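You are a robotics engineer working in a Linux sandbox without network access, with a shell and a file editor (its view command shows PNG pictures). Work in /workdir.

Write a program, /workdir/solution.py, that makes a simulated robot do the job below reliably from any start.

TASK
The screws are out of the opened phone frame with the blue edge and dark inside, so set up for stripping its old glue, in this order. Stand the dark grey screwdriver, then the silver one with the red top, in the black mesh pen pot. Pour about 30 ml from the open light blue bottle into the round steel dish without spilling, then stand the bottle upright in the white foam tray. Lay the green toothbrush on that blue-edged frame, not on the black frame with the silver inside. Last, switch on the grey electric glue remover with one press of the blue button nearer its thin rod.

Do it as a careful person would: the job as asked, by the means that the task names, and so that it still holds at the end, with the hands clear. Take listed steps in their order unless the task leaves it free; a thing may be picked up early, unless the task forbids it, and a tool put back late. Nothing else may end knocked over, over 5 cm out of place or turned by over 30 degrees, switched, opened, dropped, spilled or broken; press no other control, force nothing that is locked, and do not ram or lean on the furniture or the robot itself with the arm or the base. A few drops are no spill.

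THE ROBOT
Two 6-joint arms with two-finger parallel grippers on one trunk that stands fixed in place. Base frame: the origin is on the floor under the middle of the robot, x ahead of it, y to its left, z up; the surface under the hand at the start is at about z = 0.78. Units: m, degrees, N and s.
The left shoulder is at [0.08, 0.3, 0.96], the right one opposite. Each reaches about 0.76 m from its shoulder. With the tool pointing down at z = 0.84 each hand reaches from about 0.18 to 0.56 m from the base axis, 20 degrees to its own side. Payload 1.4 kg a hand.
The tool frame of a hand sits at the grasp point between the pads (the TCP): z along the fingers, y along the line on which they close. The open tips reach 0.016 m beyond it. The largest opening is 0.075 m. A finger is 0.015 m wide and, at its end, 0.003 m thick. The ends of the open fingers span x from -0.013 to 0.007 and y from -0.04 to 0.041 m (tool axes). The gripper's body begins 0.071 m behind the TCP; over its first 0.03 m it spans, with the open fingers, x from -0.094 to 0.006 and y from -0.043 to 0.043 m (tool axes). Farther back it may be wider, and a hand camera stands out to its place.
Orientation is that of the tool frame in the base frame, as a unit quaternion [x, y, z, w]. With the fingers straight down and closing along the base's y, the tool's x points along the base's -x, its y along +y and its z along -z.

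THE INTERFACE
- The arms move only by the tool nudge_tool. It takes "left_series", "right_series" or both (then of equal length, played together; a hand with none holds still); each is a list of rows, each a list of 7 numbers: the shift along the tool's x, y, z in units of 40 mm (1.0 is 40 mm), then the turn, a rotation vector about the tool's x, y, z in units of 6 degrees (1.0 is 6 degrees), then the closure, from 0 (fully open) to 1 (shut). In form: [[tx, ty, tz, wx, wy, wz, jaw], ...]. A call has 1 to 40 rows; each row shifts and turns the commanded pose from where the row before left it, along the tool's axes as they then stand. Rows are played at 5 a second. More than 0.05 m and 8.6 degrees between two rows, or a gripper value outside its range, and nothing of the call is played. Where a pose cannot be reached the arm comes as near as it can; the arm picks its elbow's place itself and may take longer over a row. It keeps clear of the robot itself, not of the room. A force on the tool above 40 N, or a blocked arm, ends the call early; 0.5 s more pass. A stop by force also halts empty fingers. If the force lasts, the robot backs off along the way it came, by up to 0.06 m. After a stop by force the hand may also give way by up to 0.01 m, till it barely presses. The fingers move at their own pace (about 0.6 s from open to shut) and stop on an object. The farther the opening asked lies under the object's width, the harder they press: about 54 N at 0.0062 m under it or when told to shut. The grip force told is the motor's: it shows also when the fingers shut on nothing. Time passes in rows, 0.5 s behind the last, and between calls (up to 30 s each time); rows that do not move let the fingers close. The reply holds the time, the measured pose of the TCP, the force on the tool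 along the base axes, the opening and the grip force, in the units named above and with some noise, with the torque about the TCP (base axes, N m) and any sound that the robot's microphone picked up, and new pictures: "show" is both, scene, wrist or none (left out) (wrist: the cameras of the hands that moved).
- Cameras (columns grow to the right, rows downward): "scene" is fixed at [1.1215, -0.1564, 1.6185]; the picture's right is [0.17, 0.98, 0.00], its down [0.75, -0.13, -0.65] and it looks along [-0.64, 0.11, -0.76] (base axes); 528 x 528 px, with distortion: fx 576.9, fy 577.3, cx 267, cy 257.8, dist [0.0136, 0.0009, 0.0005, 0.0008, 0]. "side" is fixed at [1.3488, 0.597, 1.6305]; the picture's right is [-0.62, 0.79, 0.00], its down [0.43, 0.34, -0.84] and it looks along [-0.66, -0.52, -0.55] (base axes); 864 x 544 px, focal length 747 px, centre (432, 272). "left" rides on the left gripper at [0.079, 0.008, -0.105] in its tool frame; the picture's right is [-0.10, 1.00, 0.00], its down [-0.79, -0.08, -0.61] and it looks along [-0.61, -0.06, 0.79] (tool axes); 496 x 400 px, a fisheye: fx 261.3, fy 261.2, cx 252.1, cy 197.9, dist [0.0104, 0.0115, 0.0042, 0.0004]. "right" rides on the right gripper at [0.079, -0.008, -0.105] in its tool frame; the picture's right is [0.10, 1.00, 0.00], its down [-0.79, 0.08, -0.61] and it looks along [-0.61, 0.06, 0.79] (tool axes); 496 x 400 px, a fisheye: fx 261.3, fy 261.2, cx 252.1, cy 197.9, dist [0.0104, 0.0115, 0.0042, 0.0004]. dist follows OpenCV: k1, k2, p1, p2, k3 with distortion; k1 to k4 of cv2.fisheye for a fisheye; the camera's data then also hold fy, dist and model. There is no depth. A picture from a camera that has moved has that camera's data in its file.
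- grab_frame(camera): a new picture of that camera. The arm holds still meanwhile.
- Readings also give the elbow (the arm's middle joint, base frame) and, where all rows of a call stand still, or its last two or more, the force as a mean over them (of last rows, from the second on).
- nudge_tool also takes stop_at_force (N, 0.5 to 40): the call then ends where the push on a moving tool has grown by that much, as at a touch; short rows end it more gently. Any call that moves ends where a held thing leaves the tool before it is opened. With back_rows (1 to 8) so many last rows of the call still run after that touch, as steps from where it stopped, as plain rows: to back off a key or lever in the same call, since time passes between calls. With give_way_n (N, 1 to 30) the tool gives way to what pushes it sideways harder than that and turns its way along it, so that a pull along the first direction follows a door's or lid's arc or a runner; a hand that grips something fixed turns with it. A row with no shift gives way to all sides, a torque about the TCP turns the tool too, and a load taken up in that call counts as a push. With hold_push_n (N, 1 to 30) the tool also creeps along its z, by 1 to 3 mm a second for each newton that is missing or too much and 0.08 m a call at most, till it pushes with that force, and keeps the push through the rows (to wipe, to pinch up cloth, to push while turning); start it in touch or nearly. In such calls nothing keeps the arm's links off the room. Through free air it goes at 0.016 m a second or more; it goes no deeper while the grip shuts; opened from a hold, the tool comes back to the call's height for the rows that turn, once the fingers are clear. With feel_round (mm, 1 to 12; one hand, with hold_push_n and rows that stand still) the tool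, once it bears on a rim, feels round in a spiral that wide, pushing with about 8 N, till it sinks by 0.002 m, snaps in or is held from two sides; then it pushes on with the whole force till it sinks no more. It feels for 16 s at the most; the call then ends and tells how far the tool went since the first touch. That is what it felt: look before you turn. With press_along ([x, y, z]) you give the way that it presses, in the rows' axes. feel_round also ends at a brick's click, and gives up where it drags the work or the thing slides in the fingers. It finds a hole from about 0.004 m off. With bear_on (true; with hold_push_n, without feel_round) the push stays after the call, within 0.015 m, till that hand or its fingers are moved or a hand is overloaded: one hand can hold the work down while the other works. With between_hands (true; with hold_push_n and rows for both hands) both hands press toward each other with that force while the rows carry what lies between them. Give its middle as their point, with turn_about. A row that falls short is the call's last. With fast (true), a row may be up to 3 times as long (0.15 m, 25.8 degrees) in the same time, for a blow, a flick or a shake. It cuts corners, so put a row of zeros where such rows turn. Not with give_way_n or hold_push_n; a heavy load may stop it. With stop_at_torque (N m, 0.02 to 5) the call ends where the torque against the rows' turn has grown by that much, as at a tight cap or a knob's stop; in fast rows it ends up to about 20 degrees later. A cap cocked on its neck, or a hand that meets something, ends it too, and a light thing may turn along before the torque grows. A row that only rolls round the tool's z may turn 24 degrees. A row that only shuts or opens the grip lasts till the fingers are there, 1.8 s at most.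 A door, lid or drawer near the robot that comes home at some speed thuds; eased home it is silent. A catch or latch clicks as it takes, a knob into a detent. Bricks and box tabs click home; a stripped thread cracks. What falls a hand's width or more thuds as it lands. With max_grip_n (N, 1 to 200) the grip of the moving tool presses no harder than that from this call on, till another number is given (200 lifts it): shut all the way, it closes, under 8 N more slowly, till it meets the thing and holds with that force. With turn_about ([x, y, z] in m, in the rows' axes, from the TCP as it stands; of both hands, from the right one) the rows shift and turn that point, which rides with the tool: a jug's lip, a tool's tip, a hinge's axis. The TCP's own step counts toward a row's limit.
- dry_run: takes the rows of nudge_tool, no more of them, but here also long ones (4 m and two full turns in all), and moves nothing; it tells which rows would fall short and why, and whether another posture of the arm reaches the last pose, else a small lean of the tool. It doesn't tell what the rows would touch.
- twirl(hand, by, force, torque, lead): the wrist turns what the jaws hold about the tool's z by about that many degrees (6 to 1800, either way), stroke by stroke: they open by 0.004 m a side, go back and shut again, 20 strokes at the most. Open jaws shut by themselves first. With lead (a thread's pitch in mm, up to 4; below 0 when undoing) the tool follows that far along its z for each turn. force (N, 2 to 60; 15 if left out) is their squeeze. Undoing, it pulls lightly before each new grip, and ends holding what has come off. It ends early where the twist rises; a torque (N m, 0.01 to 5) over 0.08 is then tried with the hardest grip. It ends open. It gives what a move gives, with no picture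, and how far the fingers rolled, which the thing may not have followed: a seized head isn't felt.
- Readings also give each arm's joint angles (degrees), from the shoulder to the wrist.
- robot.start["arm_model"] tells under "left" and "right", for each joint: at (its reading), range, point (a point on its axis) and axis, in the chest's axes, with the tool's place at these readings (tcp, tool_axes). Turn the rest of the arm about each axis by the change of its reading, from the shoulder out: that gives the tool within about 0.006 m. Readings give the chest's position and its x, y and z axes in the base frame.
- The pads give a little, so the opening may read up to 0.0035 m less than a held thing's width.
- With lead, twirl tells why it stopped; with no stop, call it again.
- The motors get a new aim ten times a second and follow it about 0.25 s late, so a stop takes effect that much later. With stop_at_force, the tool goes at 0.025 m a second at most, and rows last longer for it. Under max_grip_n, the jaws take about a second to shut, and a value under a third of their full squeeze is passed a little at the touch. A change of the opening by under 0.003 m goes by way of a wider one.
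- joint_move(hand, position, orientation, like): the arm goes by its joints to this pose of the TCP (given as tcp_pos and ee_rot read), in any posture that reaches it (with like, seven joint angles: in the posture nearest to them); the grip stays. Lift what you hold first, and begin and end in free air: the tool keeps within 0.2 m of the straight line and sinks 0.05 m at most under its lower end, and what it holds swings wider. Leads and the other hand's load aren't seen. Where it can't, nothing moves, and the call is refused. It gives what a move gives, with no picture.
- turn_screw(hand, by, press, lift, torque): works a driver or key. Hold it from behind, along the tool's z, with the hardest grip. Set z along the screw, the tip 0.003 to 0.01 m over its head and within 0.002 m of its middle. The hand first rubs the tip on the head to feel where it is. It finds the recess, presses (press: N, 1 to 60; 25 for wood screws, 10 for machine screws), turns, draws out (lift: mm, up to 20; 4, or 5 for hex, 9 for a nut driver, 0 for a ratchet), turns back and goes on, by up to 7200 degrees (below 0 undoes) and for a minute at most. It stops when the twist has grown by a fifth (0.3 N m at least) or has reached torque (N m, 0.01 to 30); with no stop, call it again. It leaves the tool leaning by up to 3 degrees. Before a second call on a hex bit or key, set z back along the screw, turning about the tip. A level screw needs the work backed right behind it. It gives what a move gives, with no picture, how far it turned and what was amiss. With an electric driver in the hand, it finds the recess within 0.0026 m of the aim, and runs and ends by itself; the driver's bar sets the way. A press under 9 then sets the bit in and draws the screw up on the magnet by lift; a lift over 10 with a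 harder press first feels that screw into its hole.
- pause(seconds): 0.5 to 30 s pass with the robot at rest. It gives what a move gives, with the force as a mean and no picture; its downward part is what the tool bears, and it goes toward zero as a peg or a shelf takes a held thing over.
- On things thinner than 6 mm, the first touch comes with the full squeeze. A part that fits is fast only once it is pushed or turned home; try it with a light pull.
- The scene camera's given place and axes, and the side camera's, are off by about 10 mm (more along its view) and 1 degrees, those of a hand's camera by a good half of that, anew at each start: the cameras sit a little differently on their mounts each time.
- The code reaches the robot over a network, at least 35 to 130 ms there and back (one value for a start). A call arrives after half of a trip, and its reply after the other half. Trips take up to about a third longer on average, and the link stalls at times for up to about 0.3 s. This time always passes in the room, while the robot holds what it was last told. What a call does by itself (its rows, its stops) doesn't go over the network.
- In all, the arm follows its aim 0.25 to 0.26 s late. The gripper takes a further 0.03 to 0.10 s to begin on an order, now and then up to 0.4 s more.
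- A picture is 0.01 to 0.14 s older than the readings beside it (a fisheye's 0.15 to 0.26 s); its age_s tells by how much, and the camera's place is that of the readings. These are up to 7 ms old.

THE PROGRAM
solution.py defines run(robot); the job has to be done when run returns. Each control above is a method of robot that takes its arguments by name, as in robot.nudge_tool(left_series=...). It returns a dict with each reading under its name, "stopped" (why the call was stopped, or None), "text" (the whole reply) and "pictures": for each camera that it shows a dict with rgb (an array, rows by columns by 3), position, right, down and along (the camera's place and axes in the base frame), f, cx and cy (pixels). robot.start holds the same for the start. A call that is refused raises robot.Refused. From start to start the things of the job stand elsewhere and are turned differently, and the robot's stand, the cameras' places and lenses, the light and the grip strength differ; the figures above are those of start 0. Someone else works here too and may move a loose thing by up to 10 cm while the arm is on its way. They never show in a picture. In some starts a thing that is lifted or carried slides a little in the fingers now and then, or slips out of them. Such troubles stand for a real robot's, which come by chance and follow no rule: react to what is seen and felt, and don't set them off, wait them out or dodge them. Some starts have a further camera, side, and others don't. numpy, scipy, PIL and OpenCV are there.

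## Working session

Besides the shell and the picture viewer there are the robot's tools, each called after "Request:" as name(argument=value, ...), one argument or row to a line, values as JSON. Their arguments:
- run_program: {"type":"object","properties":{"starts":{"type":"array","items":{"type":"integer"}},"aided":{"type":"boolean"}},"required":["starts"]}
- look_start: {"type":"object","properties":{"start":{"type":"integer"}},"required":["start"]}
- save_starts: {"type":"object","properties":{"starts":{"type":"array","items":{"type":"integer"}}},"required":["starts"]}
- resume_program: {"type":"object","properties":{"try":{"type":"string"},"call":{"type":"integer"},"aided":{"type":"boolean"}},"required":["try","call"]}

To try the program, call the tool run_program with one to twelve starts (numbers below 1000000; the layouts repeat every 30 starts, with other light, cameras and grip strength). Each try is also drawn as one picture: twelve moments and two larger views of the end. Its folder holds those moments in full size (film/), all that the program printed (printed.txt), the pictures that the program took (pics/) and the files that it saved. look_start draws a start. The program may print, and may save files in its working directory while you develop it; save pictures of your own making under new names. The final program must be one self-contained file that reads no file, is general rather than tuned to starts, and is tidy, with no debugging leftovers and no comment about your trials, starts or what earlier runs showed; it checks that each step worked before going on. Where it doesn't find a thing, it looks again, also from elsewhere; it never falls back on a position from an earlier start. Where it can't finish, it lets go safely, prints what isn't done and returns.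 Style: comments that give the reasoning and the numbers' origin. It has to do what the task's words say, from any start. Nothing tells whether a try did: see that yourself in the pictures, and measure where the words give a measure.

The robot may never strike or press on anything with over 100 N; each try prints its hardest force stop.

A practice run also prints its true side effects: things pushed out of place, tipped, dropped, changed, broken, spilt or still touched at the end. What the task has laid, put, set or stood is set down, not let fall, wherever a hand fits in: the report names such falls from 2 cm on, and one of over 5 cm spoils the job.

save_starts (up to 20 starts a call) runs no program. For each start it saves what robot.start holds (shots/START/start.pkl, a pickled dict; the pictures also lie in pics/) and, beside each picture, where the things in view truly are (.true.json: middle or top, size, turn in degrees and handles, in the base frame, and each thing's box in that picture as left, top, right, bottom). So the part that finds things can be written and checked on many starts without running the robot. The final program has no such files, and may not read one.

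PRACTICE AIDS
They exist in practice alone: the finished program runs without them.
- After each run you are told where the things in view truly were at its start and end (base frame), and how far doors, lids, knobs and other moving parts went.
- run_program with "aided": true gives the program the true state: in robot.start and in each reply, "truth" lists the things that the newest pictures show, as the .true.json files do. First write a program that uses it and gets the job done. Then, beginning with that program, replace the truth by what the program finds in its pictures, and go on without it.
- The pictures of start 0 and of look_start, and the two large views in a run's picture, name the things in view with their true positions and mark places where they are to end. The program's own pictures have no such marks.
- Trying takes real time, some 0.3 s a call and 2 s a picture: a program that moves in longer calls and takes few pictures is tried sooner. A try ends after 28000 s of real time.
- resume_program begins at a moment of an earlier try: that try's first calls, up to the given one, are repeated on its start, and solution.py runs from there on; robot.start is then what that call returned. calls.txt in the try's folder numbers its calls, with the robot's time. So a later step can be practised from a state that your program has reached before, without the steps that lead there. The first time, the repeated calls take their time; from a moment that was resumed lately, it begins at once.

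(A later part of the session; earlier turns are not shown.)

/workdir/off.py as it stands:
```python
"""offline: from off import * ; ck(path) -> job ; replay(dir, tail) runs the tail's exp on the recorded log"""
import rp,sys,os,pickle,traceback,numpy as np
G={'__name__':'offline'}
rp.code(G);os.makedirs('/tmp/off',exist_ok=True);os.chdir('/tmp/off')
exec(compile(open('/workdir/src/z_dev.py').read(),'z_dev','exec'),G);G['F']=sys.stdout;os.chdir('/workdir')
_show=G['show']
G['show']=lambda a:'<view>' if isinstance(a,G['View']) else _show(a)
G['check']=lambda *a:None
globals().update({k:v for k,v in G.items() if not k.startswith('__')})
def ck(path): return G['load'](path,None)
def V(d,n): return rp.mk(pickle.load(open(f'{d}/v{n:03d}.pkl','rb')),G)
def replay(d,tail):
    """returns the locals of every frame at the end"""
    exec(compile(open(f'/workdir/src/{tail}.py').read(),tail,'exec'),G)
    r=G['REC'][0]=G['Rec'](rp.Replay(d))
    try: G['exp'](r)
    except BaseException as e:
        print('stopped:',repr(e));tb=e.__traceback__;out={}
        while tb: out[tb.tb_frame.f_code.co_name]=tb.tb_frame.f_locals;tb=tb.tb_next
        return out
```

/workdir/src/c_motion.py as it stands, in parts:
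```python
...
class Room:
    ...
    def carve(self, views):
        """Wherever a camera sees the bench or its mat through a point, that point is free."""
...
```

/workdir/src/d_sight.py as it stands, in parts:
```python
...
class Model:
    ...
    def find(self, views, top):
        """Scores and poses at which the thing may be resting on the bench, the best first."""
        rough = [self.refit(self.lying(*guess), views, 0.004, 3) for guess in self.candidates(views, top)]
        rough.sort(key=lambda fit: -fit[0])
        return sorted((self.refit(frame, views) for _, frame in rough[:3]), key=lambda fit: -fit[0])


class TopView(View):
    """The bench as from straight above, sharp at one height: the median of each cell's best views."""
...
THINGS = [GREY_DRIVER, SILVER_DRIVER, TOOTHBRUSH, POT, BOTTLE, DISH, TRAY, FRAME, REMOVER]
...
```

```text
truly, parts that move: glue remover power button slides from 0 (shut) to 2 (open) mm: -0 at the start, -0 to -0 on the way, -0 at the end; glue remover speed button slides from 0 (shut) to 2 (open) mm: -0 at the start, -0 to -0 on the way, -0 at the end; grey screwdriver swivel top turns from 0 (shut) to 360 (open) degrees: -0 at the start, -0 to -0 on the way, -0 at the end; glue remover rod turns from 0 (shut) to 360 (open) degrees: 0 at the start, 0 to 0 on the way, 0 at the end; contact cleaner spray button slides from 0 (shut) to 2 (open) mm: -0 at the start, -0 to -0 on the way, -0 at the end; screen heater dial turns from 0 (shut) to 180 (open) degrees: 0 at the start, 0 to 0 on the way, 0 at the end; silver screwdriver swivel top turns from 0 (shut) to 360 (open) degrees: -0 at the start, -0 to -0 on the way, -0 at the end; tweezers spring leg turns from 0 (shut) to 3 (open) degrees: -0 at the start, -0 to -0 on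 the way, -0 at the end
Done: get to know the bench

start 11: the program ran to its end; ended at 367 s after 133 calls; force stops 0; side effects: none; picture: runs/024_start11/film.png
truly, at the start (base frame, m): grey precision screwdriver middle [0.395, 0.214, 0.787], turned 125.0 degrees; pen pot middle [0.455, 0.062, 0.829], turned 14.0 degrees; silver precision screwdriver middle [0.486, 0.312, 0.786], turned -148.0 degrees; alcohol bottle middle [0.619, -0.258, 0.841], turned 30.0 degrees; steel screw dish middle [0.64, -0.12, 0.792], turned -90.0 degrees; foam screen tray top [0.72, -0.27, 0.784], turned -90.0 degrees; cleaning toothbrush middle [0.528, 0.218, 0.786], turned -56.0 degrees; blue phone frame middle [0.448, -0.08, 0.786], turned -123.0 degrees; glue remover power button middle [0.454, -0.171, 0.807], slid to -0.0 (shut 0.0, open 0.002); black phone frame middle [0.433, -0.344, 0.784], turned -90.0 degrees; glue remover speed button middle [0.413, -0.173, 0.807], slid to -0.0 (shut 0.0, open 0.002); contact cleaner can middle [0.446, -0.447, 0.896], turned 154.0 degrees; electric glue remover middle [0.421, -0.173, 0.794], turned 3.0 degrees; peeled screen film middle [0.511, -0.263, 0.78], its own corners [[0.436, -0.217, 0.78], [0.428, -0.283, 0.78], [0.588, -0.315, 0.78], [0.591, -0.243, 0.781]], 100% lying open; grey screwdriver swivel top middle [0.429, 0.165, 0.789], turned to -0.0 degrees (shut 0.0, open 360.0); screen glue tube middle [0.517, 0.366, 0.79], turned -138.0 degrees
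truly, at the end (base frame, m): grey precision screwdriver middle [0.395, 0.214, 0.787], turned 125.0 degrees; pen pot middle [0.455, 0.062, 0.829], turned 14.0 degrees; silver precision screwdriver middle [0.486, 0.312, 0.786], turned -148.0 degrees; alcohol bottle middle [0.619, -0.258, 0.841], turned 30.0 degrees; steel screw dish middle [0.64, -0.12, 0.792], turned -90.0 degrees; foam screen tray top [0.72, -0.27, 0.784], turned -90.0 degrees; cleaning toothbrush middle [0.528, 0.218, 0.786], turned -56.0 degrees; blue phone frame middle [0.448, -0.08, 0.786], turned -123.0 degrees; contact cleaner spray button middle [0.446, -0.447, 1.021], slid to -0.0 (shut 0.0, open 0.002); contact cleaner can middle [0.446, -0.447, 0.896], turned 154.0 degrees; glue remover speed button middle [0.413, -0.173, 0.807], slid to -0.0 (shut 0.0, open 0.002); electric glue remover middle [0.421, -0.173, 0.794], turned 3.0 degrees; black phone frame middle [0.433, -0.344, 0.784], turned -90.0 degrees; grey screwdriver swivel top middle [0.429, 0.165, 0.789], turned to -0.0 degrees (shut 0.0, open 360.0); peeled screen film middle [0.511, -0.263, 0.78], its own corners [[0.436, -0.217, 0.78], [0.428, -0.283, 0.78], [0.588, -0.315, 0.78], [0.591, -0.243, 0.781]], 100% lying open; phone middle [0.445, 0.46, 0.784], turned -82.0 degrees
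truly, parts that move: glue remover power button slides from 0 (shut) to 2 (open) mm: -0 at the start, -0 to -0 on the way, -0 at the end; glue remover speed button slides from 0 (shut) to 2 (open) mm: -0 at the start, -0 to -0 on the way, -0 at the end; grey screwdriver swivel top turns from 0 (shut) to 360 (open) degrees: -0 at the start, -0 to -0 on the way, -0 at the end; glue remover rod turns from 0 (shut) to 360 (open) degrees: 0 at the start, 0 to 0 on the way, 0 at the end; contact cleaner spray button slides from 0 (shut) to 2 (open) mm: -0 at the start, -0 to -0 on the way, -0 at the end; screen heater dial turns from 0 (shut) to 180 (open) degrees: 0 at the start, 0 to 0 on the way, 0 at the end; screen heater switch turns from -9 (shut) to 9 (open) degrees: -9 at the start, -9 to -9 on the way, -9 at the end; silver screwdriver swivel top turns from 0 (shut) to 360 (open) degrees: -0 at the start, -0 to -0 on the way, -0 at the end
Done: get to know the bench
Done: find the things
Could not stand the dark grey screwdriver in the pen pot: something is in the way of the fingers at the dark grey screwdriver.
Could not stand the dark grey screwdriver in the pen pot: something is in the way of the fingers at the dark grey screwdriver.
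Could not stand the dark grey screwdriver in the pen pot: something is in the way of the fingers at the dark grey screwdriver.
Could not stand the dark grey screwdriver in the pen pot: something is in the way of the fingers at the dark grey screwdriver.
Could not stand the dark grey screwdriver in the pen pot: something is in the way of the fingers at the dark grey screwdriver.
Not done: stand the dark grey screwdriver in the pen pot
Not done: stand the silver screwdriver in the pen pot
Not done: pour 30 ml into the steel dish
Not done: stand the bottle in the foam tray
Not done: lay the toothbrush on the blue-edged frame
Not done: switch on the glue remover

start 12: the program ran to its end; ended at 436 s after 164 calls; force stops 0; side effects: none; picture: runs/024_start12/film.png
truly, at the start (base frame, m): grey precision screwdriver middle [0.395, 0.264, 0.787], turned 125.0 degrees; pen pot middle [0.402, 0.152, 0.829], turned 20.0 degrees; silver precision screwdriver middle [0.486, 0.362, 0.786], turned -148.0 degrees; alcohol bottle middle [0.637, -0.219, 0.841], turned -11.0 degrees; steel screw dish middle [0.64, -0.07, 0.792], turned -90.0 degrees; foam screen tray top [0.72, -0.22, 0.784], turned -90.0 degrees; cleaning toothbrush middle [0.528, 0.268, 0.786], turned -56.0 degrees; blue phone frame middle [0.448, -0.03, 0.786], turned -123.0 degrees; glue remover power button middle [0.454, -0.121, 0.807], slid to -0.0 (shut 0.0, open 0.002); grey screwdriver swivel top middle [0.429, 0.215, 0.789], turned to -0.0 degrees (shut 0.0, open 360.0); black phone frame middle [0.433, -0.294, 0.784], turned -90.0 degrees; contact cleaner can middle [0.446, -0.397, 0.896], turned 154.0 degrees; screen glue tube middle [0.517, 0.416, 0.79], turned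 -138.0 degrees; silver screwdriver swivel top middle [0.544, 0.397, 0.789], turned to -0.0 degrees (shut 0.0, open 360.0); contact cleaner spray button middle [0.446, -0.397, 1.021], slid to -0.0 (shut 0.0, open 0.002); SIM card middle [0.584, 0.253, 0.781], turned -90.0 degrees
truly, at the end (base frame, m): grey precision screwdriver middle [0.408, 0.374, 0.787], turned -112.0 degrees; pen pot middle [0.402, 0.152, 0.829], turned 20.0 degrees; silver precision screwdriver middle [0.486, 0.362, 0.786], turned -148.0 degrees; alcohol bottle middle [0.637, -0.219, 0.841], turned -11.0 degrees; steel screw dish middle [0.64, -0.07, 0.792], turned -90.0 degrees; foam screen tray top [0.72, -0.22, 0.784], turned -90.0 degrees; cleaning toothbrush middle [0.528, 0.268, 0.786], turned -56.0 degrees; blue phone frame middle [0.448, -0.03, 0.786], turned -123.0 degrees; glue remover power button middle [0.454, -0.121, 0.807], slid to -0.0 (shut 0.0, open 0.002); contact cleaner spray button middle [0.446, -0.397, 1.021], slid to -0.0 (shut 0.0, open 0.002); contact cleaner can middle [0.446, -0.397, 0.896], turned 154.0 degrees; black phone frame middle [0.433, -0.294, 0.784], turned -90.0 degrees; glue remover speed button middle [0.413, -0.123, 0.807], slid to -0.0 (shut 0.0, open 0.002); grey screwdriver swivel top middle [0.431, 0.429, 0.789], turned to -3.4 degrees (shut 0.0, open 360.0); electric glue remover middle [0.421, -0.123, 0.794], turned 3.0 degrees; peeled screen film middle [0.511, -0.213, 0.78], its own corners [[0.436, -0.167, 0.78], [0.428, -0.233, 0.78], [0.588, -0.265, 0.78], [0.591, -0.193, 0.781]], 100% lying open
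truly, parts that move: glue remover power button slides from 0 (shut) to 2 (open) mm: -0 at the start, -0 to -0 on the way, -0 at the end; grey screwdriver swivel top turns from 0 (shut) to 360 (open) degrees: -0 at the start, -3.6 to -0 on the way, -3.4 at the end; silver screwdriver swivel top turns from 0 (shut) to 360 (open) degrees: -0 at the start, -0 to -0 on the way, -0 at the end; contact cleaner spray button slides from 0 (shut) to 2 (open) mm: -0 at the start, -0 to -0 on the way, -0 at the end; glue remover speed button slides from 0 (shut) to 2 (open) mm: -0 at the start, -0 to -0 on the way, -0 at the end; tweezers spring leg turns from 0 (shut) to 3 (open) degrees: -0 at the start, -0 to -0 on the way, -0 at the end; glue remover rod turns from 0 (shut) to 360 (open) degrees: 0 at the start, 0 to 0 on the way, 0 at the end; battery tester button slides from 0 (shut) to 2 (open) mm: -0 at the start, -0 to -0 on the way, -0 at the end
Done: get to know the bench
Done: find the things
Could not stand the dark grey screwdriver in the pen pot: something is in the way of the fingers at the dark grey screwdriver.
Could not stand the dark grey screwdriver in the pen pot: something is in the way of the fingers at the dark grey screwdriver.
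Could not stand the dark grey screwdriver in the pen pot: something is in the way of the fingers at the dark grey screwdriver.
Could not stand the dark grey screwdriver in the pen pot: something is in the way of the fingers at the dark grey screwdriver.
Could not stand the dark grey screwdriver in the pen pot: something is in the way of the fingers at the dark grey screwdriver.
Not done: stand the dark grey screwdriver in the pen pot
Not done: stand the silver screwdriver in the pen pot
Not done: pour 30 ml into the steel dish
Not done: stand the bottle in the foam tray
Not done: lay the toothbrush on the blue-edged frame
Not done: switch on the glue remover

start 14: the program ran to its end; ended at 457 s after 166 calls; force stops 0; side effects: none; picture: runs/024_start14/film.png
truly, at the start (base frame, m): grey precision screwdriver middle [0.395, 0.164, 0.787], turned 125.0 degrees; pen pot middle [0.462, 0.027, 0.829], turned 85.0 degrees; silver precision screwdriver middle [0.486, 0.262, 0.786], turned -148.0 degrees; alcohol bottle middle [0.624, -0.321, 0.841], turned -12.0 degrees; steel screw dish middle [0.608, -0.178, 0.792], turned -86.0 degrees; foam screen tray top [0.72, -0.32, 0.784], turned -90.0 degrees; cleaning toothbrush middle [0.528, 0.168, 0.786], turned -56.0 degrees; blue phone frame middle [0.448, -0.13, 0.786], turned -123.0 degrees; glue remover power button middle [0.454, -0.221, 0.807], slid to -0.0 (shut 0.0, open 0.002); glue remover speed button middle [0.413, -0.223, 0.807], slid to -0.0 (shut 0.0, open 0.002); electric glue remover middle [0.421, -0.223, 0.794], turned 3.0 degrees; black phone frame middle [0.433, -0.394, 0.784], turned -90.0 degrees; screen glue tube middle [0.517, 0.316, 0.79], turned -138.0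 degrees; peeled screen film middle [0.511, -0.313, 0.78], its own corners [[0.436, -0.267, 0.78], [0.428, -0.333, 0.78], [0.588, -0.365, 0.78], [0.591, -0.293, 0.781]], 100% lying open; phone middle [0.445, 0.41, 0.784], turned -82.0 degrees; glue remover rod middle [0.524, -0.217, 0.794], turned to 0.0 degrees (shut 0.0, open 360.0)
truly, at the end (base frame, m): grey precision screwdriver middle [0.411, 0.285, 0.787], turned 67.0 degrees; pen pot middle [0.462, 0.027, 0.829], turned 85.0 degrees; silver precision screwdriver middle [0.486, 0.262, 0.786], turned -148.0 degrees; alcohol bottle middle [0.624, -0.321, 0.841], turned -12.0 degrees; steel screw dish middle [0.608, -0.178, 0.792], turned -86.0 degrees; foam screen tray top [0.72, -0.32, 0.784], turned -90.0 degrees; cleaning toothbrush middle [0.528, 0.168, 0.786], turned -56.0 degrees; blue phone frame middle [0.448, -0.13, 0.786], turned -123.0 degrees; glue remover power button middle [0.454, -0.221, 0.807], slid to -0.0 (shut 0.0, open 0.002); contact cleaner spray button middle [0.446, -0.497, 1.021], slid to -0.0 (shut 0.0, open 0.002); contact cleaner can middle [0.446, -0.497, 0.896], turned 154.0 degrees; glue remover speed button middle [0.413, -0.223, 0.807], slid to -0.0 (shut 0.0, open 0.002); grey screwdriver swivel top middle [0.388, 0.23, 0.789], turned to -3.6 degrees (shut 0.0, open 360.0); electric glue remover middle [0.421, -0.223, 0.794], turned 3.0 degrees; black phone frame middle [0.433, -0.394, 0.784], turned -90.0 degrees; phone middle [0.445, 0.41, 0.784], turned -82.0 degrees
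truly, parts that move: glue remover power button slides from 0 (shut) to 2 (open) mm: -0 at the start, -0 to -0 on the way, -0 at the end; glue remover speed button slides from 0 (shut) to 2 (open) mm: -0 at the start, -0 to -0 on the way, -0 at the end; glue remover rod turns from 0 (shut) to 360 (open) degrees: 0 at the start, 0 to 0 on the way, 0 at the end; contact cleaner spray button slides from 0 (shut) to 2 (open) mm: -0 at the start, -0 to -0 on the way, -0 at the end; grey screwdriver swivel top turns from 0 (shut) to 360 (open) degrees: -0 at the start, -3.6 to -0 on the way, -3.6 at the end; silver screwdriver swivel top turns from 0 (shut) to 360 (open) degrees: -0 at the start, -0 to -0 on the way, -0 at the end; screen heater dial turns from 0 (shut) to 180 (open) degrees: 0 at the start, 0 to 0 on the way, 0 at the end; screen heater switch turns from -9 (shut) to 9 (open) degrees: -9 at the start, -9 to -9 on the way, -9 at the end
Done: get to know the bench
Done: find the things
Could not stand the dark grey screwdriver in the pen pot: something is in the way of the fingers at the dark grey screwdriver.
Could not stand the dark grey screwdriver in the pen pot: something is in the way of the fingers at the dark grey screwdriver.
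Could not stand the dark grey screwdriver in the pen pot: something is in the way of the fingers at the dark grey screwdriver.
Could not stand the dark grey screwdriver in the pen pot: something is in the way of the fingers at the dark grey screwdriver.
Could not stand the dark grey screwdriver in the pen pot: something is in the way of the fingers at the dark grey screwdriver.
Not done: stand the dark grey screwdriver in the pen pot
Not done: stand the silver screwdriver in the pen pot
Not done: pour 30 ml into the steel dish
Not done: stand the bottle in the foam tray
Not done: lay the toothbrush on the blue-edged frame
Not done: switch on the glue remover

start 16: the program ran to its end; ended at 775 s after 291 calls; force stops 0; side effects: none; picture: runs/024_start16/film.png
truly, at the start (base frame, m): grey precision screwdriver middle [0.395, 0.214, 0.787], turned 125.0 degrees; pen pot middle [0.465, 0.065, 0.829], turned 18.0 degrees; silver precision screwdriver middle [0.486, 0.312, 0.786], turned -148.0 degrees; alcohol bottle middle [0.637, -0.262, 0.841], turned -20.0 degrees; steel screw dish middle [0.64, -0.12, 0.792], turned -90.0 degrees; foam screen tray top [0.72, -0.27, 0.784], turned -90.0 degrees; cleaning toothbrush middle [0.528, 0.218, 0.786], turned -56.0 degrees; blue phone frame middle [0.448, -0.08, 0.786], turned -123.0 degrees; glue remover power button middle [0.454, -0.171, 0.807], slid to -0.0 (shut 0.0, open 0.002); black phone frame middle [0.433, -0.344, 0.784], turned -90.0 degrees; glue remover speed button middle [0.413, -0.173, 0.807], slid to -0.0 (shut 0.0, open 0.002); contact cleaner can middle [0.446, -0.447, 0.896], turned 154.0 degrees; electric glue remover middle [0.421, -0.173, 0.794], turned 3.0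 degrees; peeled screen film middle [0.511, -0.263, 0.78], its own corners [[0.436, -0.217, 0.78], [0.428, -0.283, 0.78], [0.588, -0.315, 0.78], [0.591, -0.243, 0.781]], 100% lying open; grey screwdriver swivel top middle [0.429, 0.165, 0.789], turned to -0.0 degrees (shut 0.0, open 360.0); screen glue tube middle [0.517, 0.366, 0.79], turned -138.0 degrees
truly, at the end (base frame, m): grey precision screwdriver middle [0.468, 0.074, 0.829], turned 127.0 degrees; pen pot middle [0.466, 0.065, 0.829], turned 17.0 degrees; silver precision screwdriver middle [0.459, 0.054, 0.838], turned 137.0 degrees; alcohol bottle middle [0.637, -0.262, 0.841], turned -20.0 degrees; steel screw dish middle [0.64, -0.12, 0.792], turned -90.0 degrees; foam screen tray top [0.72, -0.27, 0.784], turned -90.0 degrees; cleaning toothbrush middle [0.528, 0.218, 0.786], turned -56.0 degrees; blue phone frame middle [0.448, -0.08, 0.786], turned -123.0 degrees; glue remover power button middle [0.454, -0.171, 0.807], slid to -0.0 (shut 0.0, open 0.002); contact cleaner spray button middle [0.446, -0.447, 1.021], slid to -0.0 (shut 0.0, open 0.002); contact cleaner can middle [0.446, -0.447, 0.896], turned 154.0 degrees; glue remover speed button middle [0.413, -0.173, 0.807], slid to -0.0 (shut 0.0, open 0.002); black phone frame middle [0.433, -0.344, 0.784], turned -90.0 degrees; electric glue remover middle [0.421, -0.173, 0.794], turned 3.0 degrees; grey screwdriver swivel top middle [0.487, 0.048, 0.879], turned to 11.2 degrees (shut 0.0, open 360.0); silver screwdriver swivel top middle [0.487, 0.029, 0.896], turned to -0.6 degrees (shut 0.0, open 360.0)
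truly, parts that move: glue remover power button slides from 0 (shut) to 2 (open) mm: -0 at the start, -0 to -0 on the way, -0 at the end; glue remover speed button slides from 0 (shut) to 2 (open) mm: -0 at the start, -0 to -0 on the way, -0 at the end; grey screwdriver swivel top turns from 0 (shut) to 360 (open) degrees: -0 at the start, -0 to 11.2 on the way, 11.2 at the end; glue remover rod turns from 0 (shut) to 360 (open) degrees: 0 at the start, 0 to 0 on the way, 0 at the end; contact cleaner spray button slides from 0 (shut) to 2 (open) mm: -0 at the start, -0 to -0 on the way, -0 at the end; screen heater switch turns from -9 (shut) to 9 (open) degrees: -9 at the start, -9 to -9 on the way, -9 at the end; screen heater dial turns from 0 (shut) to 180 (open) degrees: 0 at the start, 0 to 0 on the way, 0 at the end; tweezers spring leg turns from 0 (shut) to 3 (open) degrees: -0 at the start, -0 to -0 on the way, -0 at the end
Done: get to know the bench
Done: find the things
Done: stand the dark grey screwdriver in the pen pot
Could not stand the silver screwdriver in the pen pot: something is in the way of the fingers at the silver screwdriver.
Could not stand the silver screwdriver in the pen pot: something is in the way of the fingers at the silver screwdriver.
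Could not stand the silver screwdriver in the pen pot: something is in the way of the fingers at the silver screwdriver.
Done: stand the silver screwdriver in the pen pot
Could not pour 30 ml into the steel dish: something is in the way of the fingers at the light blue bottle.
Could not pour 30 ml into the steel dish: something is in the way of the fingers at the light blue bottle.
Could not pour 30 ml into the steel dish: something is in the way of the fingers at the light blue bottle.
Could not pour 30 ml into the steel dish: something is in the way of the fingers at the light blue bottle.
Could not pour 30 ml into the steel dish: something is in the way of the fingers at the light blue bottle.
Not done: pour 30 ml into the steel dish
Not done: stand the bottle in the foam tray
Not done: lay the toothbrush on the blue-edged frame
Not done: switch on the glue remover

start 17: the program did not end by itself; ended at 92 s after 36 calls; force stops 0; side effects: none; picture: runs/024_start17/film.png
truly, at the start (base frame, m): grey precision screwdriver middle [0.345, 0.264, 0.787], turned 125.0 degrees; pen pot middle [0.389, 0.121, 0.829], turned 73.0 degrees; silver precision screwdriver middle [0.436, 0.362, 0.786], turned -148.0 degrees; alcohol bottle middle [0.574, -0.158, 0.841], turned -38.0 degrees; steel screw dish middle [0.59, -0.07, 0.792], turned -90.0 degrees; foam screen tray top [0.67, -0.22, 0.784], turned -90.0 degrees; cleaning toothbrush middle [0.478, 0.268, 0.786], turned -56.0 degrees; blue phone frame middle [0.398, -0.03, 0.786], turned -123.0 degrees; glue remover power button middle [0.404, -0.121, 0.807], slid to -0.0 (shut 0.0, open 0.002); alcohol bottle cap middle [0.53, -0.27, 0.788], turned -90.0 degrees; grey screwdriver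 swivel top middle [0.379, 0.215, 0.789], turned to -0.0 degrees (shut 0.0, open 360.0); peeled screen film middle [0.461, -0.213, 0.78], its own corners [[0.386, -0.167, 0.78], [0.378, -0.233, 0.78], [0.538, -0.265, 0.78], [0.541, -0.193, 0.781]], 100% lying open; opening pick middle [0.593, -0.269, 0.78], turned 60.0 degrees; contact cleaner can middle [0.396, -0.397, 0.896], turned 154.0 degrees; opening pick middle [0.602, -0.309, 0.78], turned -70.0 degrees; black phone frame middle [0.383, -0.294, 0.784], turned -90.0 degrees
truly, at the end (base frame, m): grey precision screwdriver middle [0.345, 0.264, 0.787], turned 125.0 degrees; pen pot middle [0.389, 0.121, 0.829], turned 73.0 degrees; silver precision screwdriver middle [0.436, 0.362, 0.786], turned -148.0 degrees; alcohol bottle middle [0.574, -0.158, 0.841], turned -38.0 degrees; steel screw dish middle [0.59, -0.07, 0.792], turned -90.0 degrees; foam screen tray top [0.67, -0.22, 0.784], turned -90.0 degrees; cleaning toothbrush middle [0.478, 0.268, 0.786], turned -56.0 degrees; blue phone frame middle [0.398, -0.03, 0.786], turned -123.0 degrees; glue remover power button middle [0.404, -0.121, 0.807], slid to -0.0 (shut 0.0, open 0.002); contact cleaner spray button middle [0.396, -0.397, 1.021], slid to -0.0 (shut 0.0, open 0.002); contact cleaner can middle [0.396, -0.397, 0.896], turned 154.0 degrees; black phone frame middle [0.383, -0.294, 0.784], turned -90.0 degrees; grey screwdriver swivel top middle [0.379, 0.215, 0.789], turned to -0.0 degrees (shut 0.0, open 360.0); glue remover speed button middle [0.363, -0.123, 0.807], slid to -0.0 (shut 0.0, open 0.002); electric glue remover middle [0.371, -0.123, 0.794], turned 3.0 degrees; peeled screen film middle [0.461, -0.213, 0.78], its own corners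 [[0.386, -0.167, 0.78], [0.378, -0.233, 0.78], [0.538, -0.265, 0.78], [0.541, -0.193, 0.781]], 100% lying open
truly, parts that move: glue remover power button slides from 0 (shut) to 2 (open) mm: -0 at the start, -0 to -0 on the way, -0 at the end; grey screwdriver swivel top turns from 0 (shut) to 360 (open) degrees: -0 at the start, -0 to -0 on the way, -0 at the end; contact cleaner spray button slides from 0 (shut) to 2 (open) mm: -0 at the start, -0 to -0 on the way, -0 at the end; glue remover speed button slides from 0 (shut) to 2 (open) mm: -0 at the start, -0 to -0 on the way, -0 at the end; glue remover rod turns from 0 (shut) to 360 (open) degrees: 0 at the start, 0 to 0 on the way, 0 at the end; tweezers spring leg turns from 0 (shut) to 3 (open) degrees: -0 at the start, -0 to -0 on the way, -0 at the end; screen heater dial turns from 0 (shut) to 180 (open) degrees: 0 at the start, 0 to 0 on the way, 0 at the end; silver screwdriver swivel top turns from 0 (shut) to 360 (open) degrees: -0 at the start, -0 to -0 on the way, -0 at the end
Done: get to know the bench

start 18: the program did not end by itself; ended at 86 s after 36 calls; force stops 0; side effects: none; picture: runs/024_start18/film.png
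truly, at the start (base frame, m): grey precision screwdriver middle [0.395, 0.214, 0.787], turned 125.0 degrees; pen pot middle [0.474, 0.057, 0.829], turned 0.0 degrees; silver precision screwdriver middle [0.486, 0.312, 0.786], turned -148.0 degrees; alcohol bottle middle [0.616, -0.224, 0.841], turned -178.0 degrees; steel screw dish middle [0.64, -0.12, 0.792], turned -90.0 degrees; foam screen tray top [0.72, -0.27, 0.784], turned -90.0 degrees; cleaning toothbrush middle [0.528, 0.218, 0.786], turned -56.0 degrees; blue phone frame middle [0.448, -0.08, 0.786], turned -123.0 degrees; glue remover power button middle [0.454, -0.171, 0.807], slid to -0.0 (shut 0.0, open 0.002); black phone frame middle [0.433, -0.344, 0.784], turned -90.0 degrees; glue remover speed button middle [0.413, -0.173, 0.807], slid to -0.0 (shut 0.0, open 0.002); contact cleaner can middle [0.446, -0.447, 0.896], turned 154.0 degrees; electric glue remover middle [0.421, -0.173, 0.794], turned 3.0 degrees; peeled screen film middle [0.511, -0.263, 0.78], its own corners [[0.436, -0.217, 0.78], [0.428, -0.283, 0.78], [0.588, -0.315, 0.78], [0.591, -0.243, 0.781]], 100% lying open; grey screwdriver swivel top middle [0.429, 0.165, 0.789], turned to -0.0 degrees (shut 0.0, open 360.0); screen glue tube middle [0.517, 0.366, 0.79], turned -138.0 degrees
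truly, at the end (base frame, m): grey precision screwdriver middle [0.395, 0.214, 0.787], turned 125.0 degrees; pen pot middle [0.474, 0.057, 0.829], turned 0.0 degrees; silver precision screwdriver middle [0.486, 0.312, 0.786], turned -148.0 degrees; alcohol bottle middle [0.616, -0.224, 0.841], turned -178.0 degrees; steel screw dish middle [0.64, -0.12, 0.792], turned -90.0 degrees; foam screen tray top [0.72, -0.27, 0.784], turned -90.0 degrees; cleaning toothbrush middle [0.528, 0.218, 0.786], turned -56.0 degrees; blue phone frame middle [0.448, -0.08, 0.786], turned -123.0 degrees; glue remover power button middle [0.454, -0.171, 0.807], slid to -0.0 (shut 0.0, open 0.002); contact cleaner spray button middle [0.446, -0.447, 1.021], slid to -0.0 (shut 0.0, open 0.002); contact cleaner can middle [0.446, -0.447, 0.896], turned 154.0 degrees; glue remover speed button middle [0.413, -0.173, 0.807], slid to -0.0 (shut 0.0, open 0.002); black phone frame middle [0.433, -0.344, 0.784], turned -90.0 degrees; electric glue remover middle [0.421, -0.173, 0.794], turned 3.0 degrees; grey screwdriver swivel top middle [0.429, 0.165, 0.789], turned to -0.0 degrees (shut 0.0, open 360.0); phone middle [0.445, 0.46, 0.784], turned -82.0 degrees
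truly, parts that move: glue remover power button slides from 0 (shut) to 2 (open) mm: -0 at the start, -0 to -0 on the way, -0 at the end; glue remover speed button slides from 0 (shut) to 2 (open) mm: -0 at the start, -0 to -0 on the way, -0 at the end; grey screwdriver swivel top turns from 0 (shut) to 360 (open) degrees: -0 at the start, -0 to -0 on the way, -0 at the end; glue remover rod turns from 0 (shut) to 360 (open) degrees: 0 at the start, 0 to 0 on the way, 0 at the end; contact cleaner spray button slides from 0 (shut) to 2 (open) mm: -0 at the start, -0 to -0 on the way, -0 at the end; screen heater switch turns from -9 (shut) to 9 (open) degrees: -9 at the start, -9 to -9 on the way, -9 at the end; screen heater dial turns from 0 (shut) to 180 (open) degrees: 0 at the start, 0 to 0 on the way, 0 at the end; tweezers spring leg turns from 0 (shut) to 3 (open) degrees: -0 at the start, -0 to -0 on the way, -0 at the end
Done: get to know the bench
```

```bash
cd /workdir; ls runs/024_start3 | head -20; tail -5 runs/024_start3/printed.txt; cat runs/024_start3/out.txt | head; tail -3 runs/024_start3/calls.txt | cut -c1-200; grep -n "down\|hover" runs/024_start11/out.txt | head -8 | cut -c1-160; grep -c . runs/024_start*/out.txt
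```

```text
calls.txt
film
film.png
out.txt
pics
printed.txt
solution.py
Done: get to know the bench
34 76.7 s nudge_tool
35 77.5 s nudge_tool
36 83.0 s nudge_tool
7:  48   88  678 hover dark grey screwdriver 0.9377 (403.9 193.3 786.8 |121) 0.0045 <v005 left>
9:  52   89  686 down dark grey screwdriver 0.0213 (427.5 154.7 818.1 |121)
15:  67   98  757 hover dark grey screwdriver 0.9402 (404.1 193.2 786.8 |121) 0.0033 <v010 left>
17:  71   98  764 down dark grey screwdriver 0.0214 (427.3 155.2 818.0 |122)
23:  85  108  844 hover dark grey screwdriver 0.9398 (404.0 192.5 786.8 |121) 0.0035 <v015 left>
25:  90  108  856 down dark grey screwdriver 0.0210 (428.7 153.1 818.2 |122)
31: 105  118  938 hover dark grey screwdriver 0.9168 (403.6 193.1 786.8 |121) 0.0045 <v020 left>
33: 110  118  948 down dark grey screwdriver 0.0196 (425.8 154.3 816.1 |121)
runs/024_start10/out.txt:0
runs/024_start11/out.txt:42
runs/024_start12/out.txt:64
runs/024_start14/out.txt:65
runs/024_start16/out.txt:116
runs/024_start17/out.txt:0
runs/024_start18/out.txt:0
runs/024_start3/out.txt:0
runs/024_start4/out.txt:0
runs/024_start6/out.txt:223
runs/024_start7/out.txt:0
runs/024_start8/out.txt:0
```

```bash
cd /workdir; cat > t_mem.py <<'E'
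from off import *
import resource,time,tracemalloc
job=ck(sys.argv[1]);views=job.survey.views
rss=lambda:resource.getrusage(resource.RUSAGE_SELF).ru_maxrss/1e3
print('loaded',rss());tracemalloc.start()
def peak(n,t0): print(n,'peak %.0f MB'%(tracemalloc.get_traced_memory()[1]/1e6),'%.1fs'%(time.time()-t0),'rss',rss());tracemalloc.reset_peak()
tops={}
for level in {m.level for m in THINGS}:
    t0=time.time();tops[level]=TopView(views,level,*job.EXTENT);peak('top',t0)
for m in THINGS:
    t0=time.time();m.find(views,tops[m.level]);peak(m.name,t0)
t0=time.time();job.room.carve(views);peak('carve',t0)
E
python3 t_mem.py runs/024_start6/ck_2.pkl
```

```text
loaded 283.988
top peak 450 MB 1.7s rss 752.708
top peak 475 MB 1.7s rss 778.284
dark grey screwdriver peak 1205 MB 6.8s rss 1459.872
silver screwdriver peak 176 MB 2.5s rss 1459.872
green toothbrush peak 340 MB 4.0s rss 1459.872
pen pot peak 72 MB 2.8s rss 1459.872
light blue bottle peak 75 MB 3.2s rss 1459.872
steel dish peak 72 MB 2.5s rss 1459.872
white foam tray peak 197 MB 2.1s rss 1459.872
blue-edged phone frame peak 1205 MB 5.3s rss 1508.412
glue remover peak 174 MB 1.5s rss 1508.412
carve peak 127 MB 0.6s rss 1508.412
```

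```bash
cd /workdir; tail -2 runs/024_start6/out.txt | cut -c1-120; tail -2 runs/024_start16/out.txt | cut -c1-120; ls -l --time-style=full-iso runs/024_start6/film.png runs/024_start3/film.png runs/024_start16/film.png runs/024_start6/log.pkl; free -m; nproc; cat /sys/fs/cgroup/memory.max /sys/fs/cgroup/memory.events 2>/dev/null; du -sh runs; df -h /workdir | tail -1; for s in 6 16 12 14 11; do echo == $s; grep "truth\]\|call [0-9]*\]" runs/024_start$s/out.txt | cut -c1-150; done
```

```text
 470  284 2807 down green toothbrush 0.0209 (506.6 183.9 816.1 |126)
 470  284 2807 SETBACK something is in the way of the fingers at the green toothbrush
 289  240 1836 down light blue bottle 0.0195 (628.4 -240.6 861.1 |136)
 289  240 1836 SETBACK something is in the way of the fingers at the light blue bottle
-rw-r--r-- 1 agent agent   1163736 1970-01-01 00:00:00.000000000 +0000 runs/024_start16/film.png
-rw-r--r-- 1 agent agent   1243610 1970-01-01 00:00:00.000000000 +0000 runs/024_start3/film.png
-rw-r--r-- 1 agent agent   1232142 1970-01-01 00:00:00.000000000 +0000 runs/024_start6/film.png
-rw-r--r-- 1 agent agent 130989747 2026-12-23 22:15:31.188886396 +0000 runs/024_start6/log.pkl
               total        used        free      shared  buff/cache   available
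Mem:            3984         357        3543          13         308        3627
Swap:              0           0           0
2
4.1G	runs
/dev/vda        252G  5.8G   76G   8% /
== 6
   [truth] screen glue tube [0.517, 0.316, 0.79] -> [0.514, 0.319, 0.79] -140.0 0 call 197
   [truth] grey precision screwdriver [0.461, 0.017, 0.829] -> [0.465, 0.019, 0.83] 111.0 65 call 216
== 16
   [truth] grey precision screwdriver [0.463, 0.071, 0.829] -> [0.468, 0.074, 0.829] 127.0 78 call 170
== 12
== 14
== 11
```

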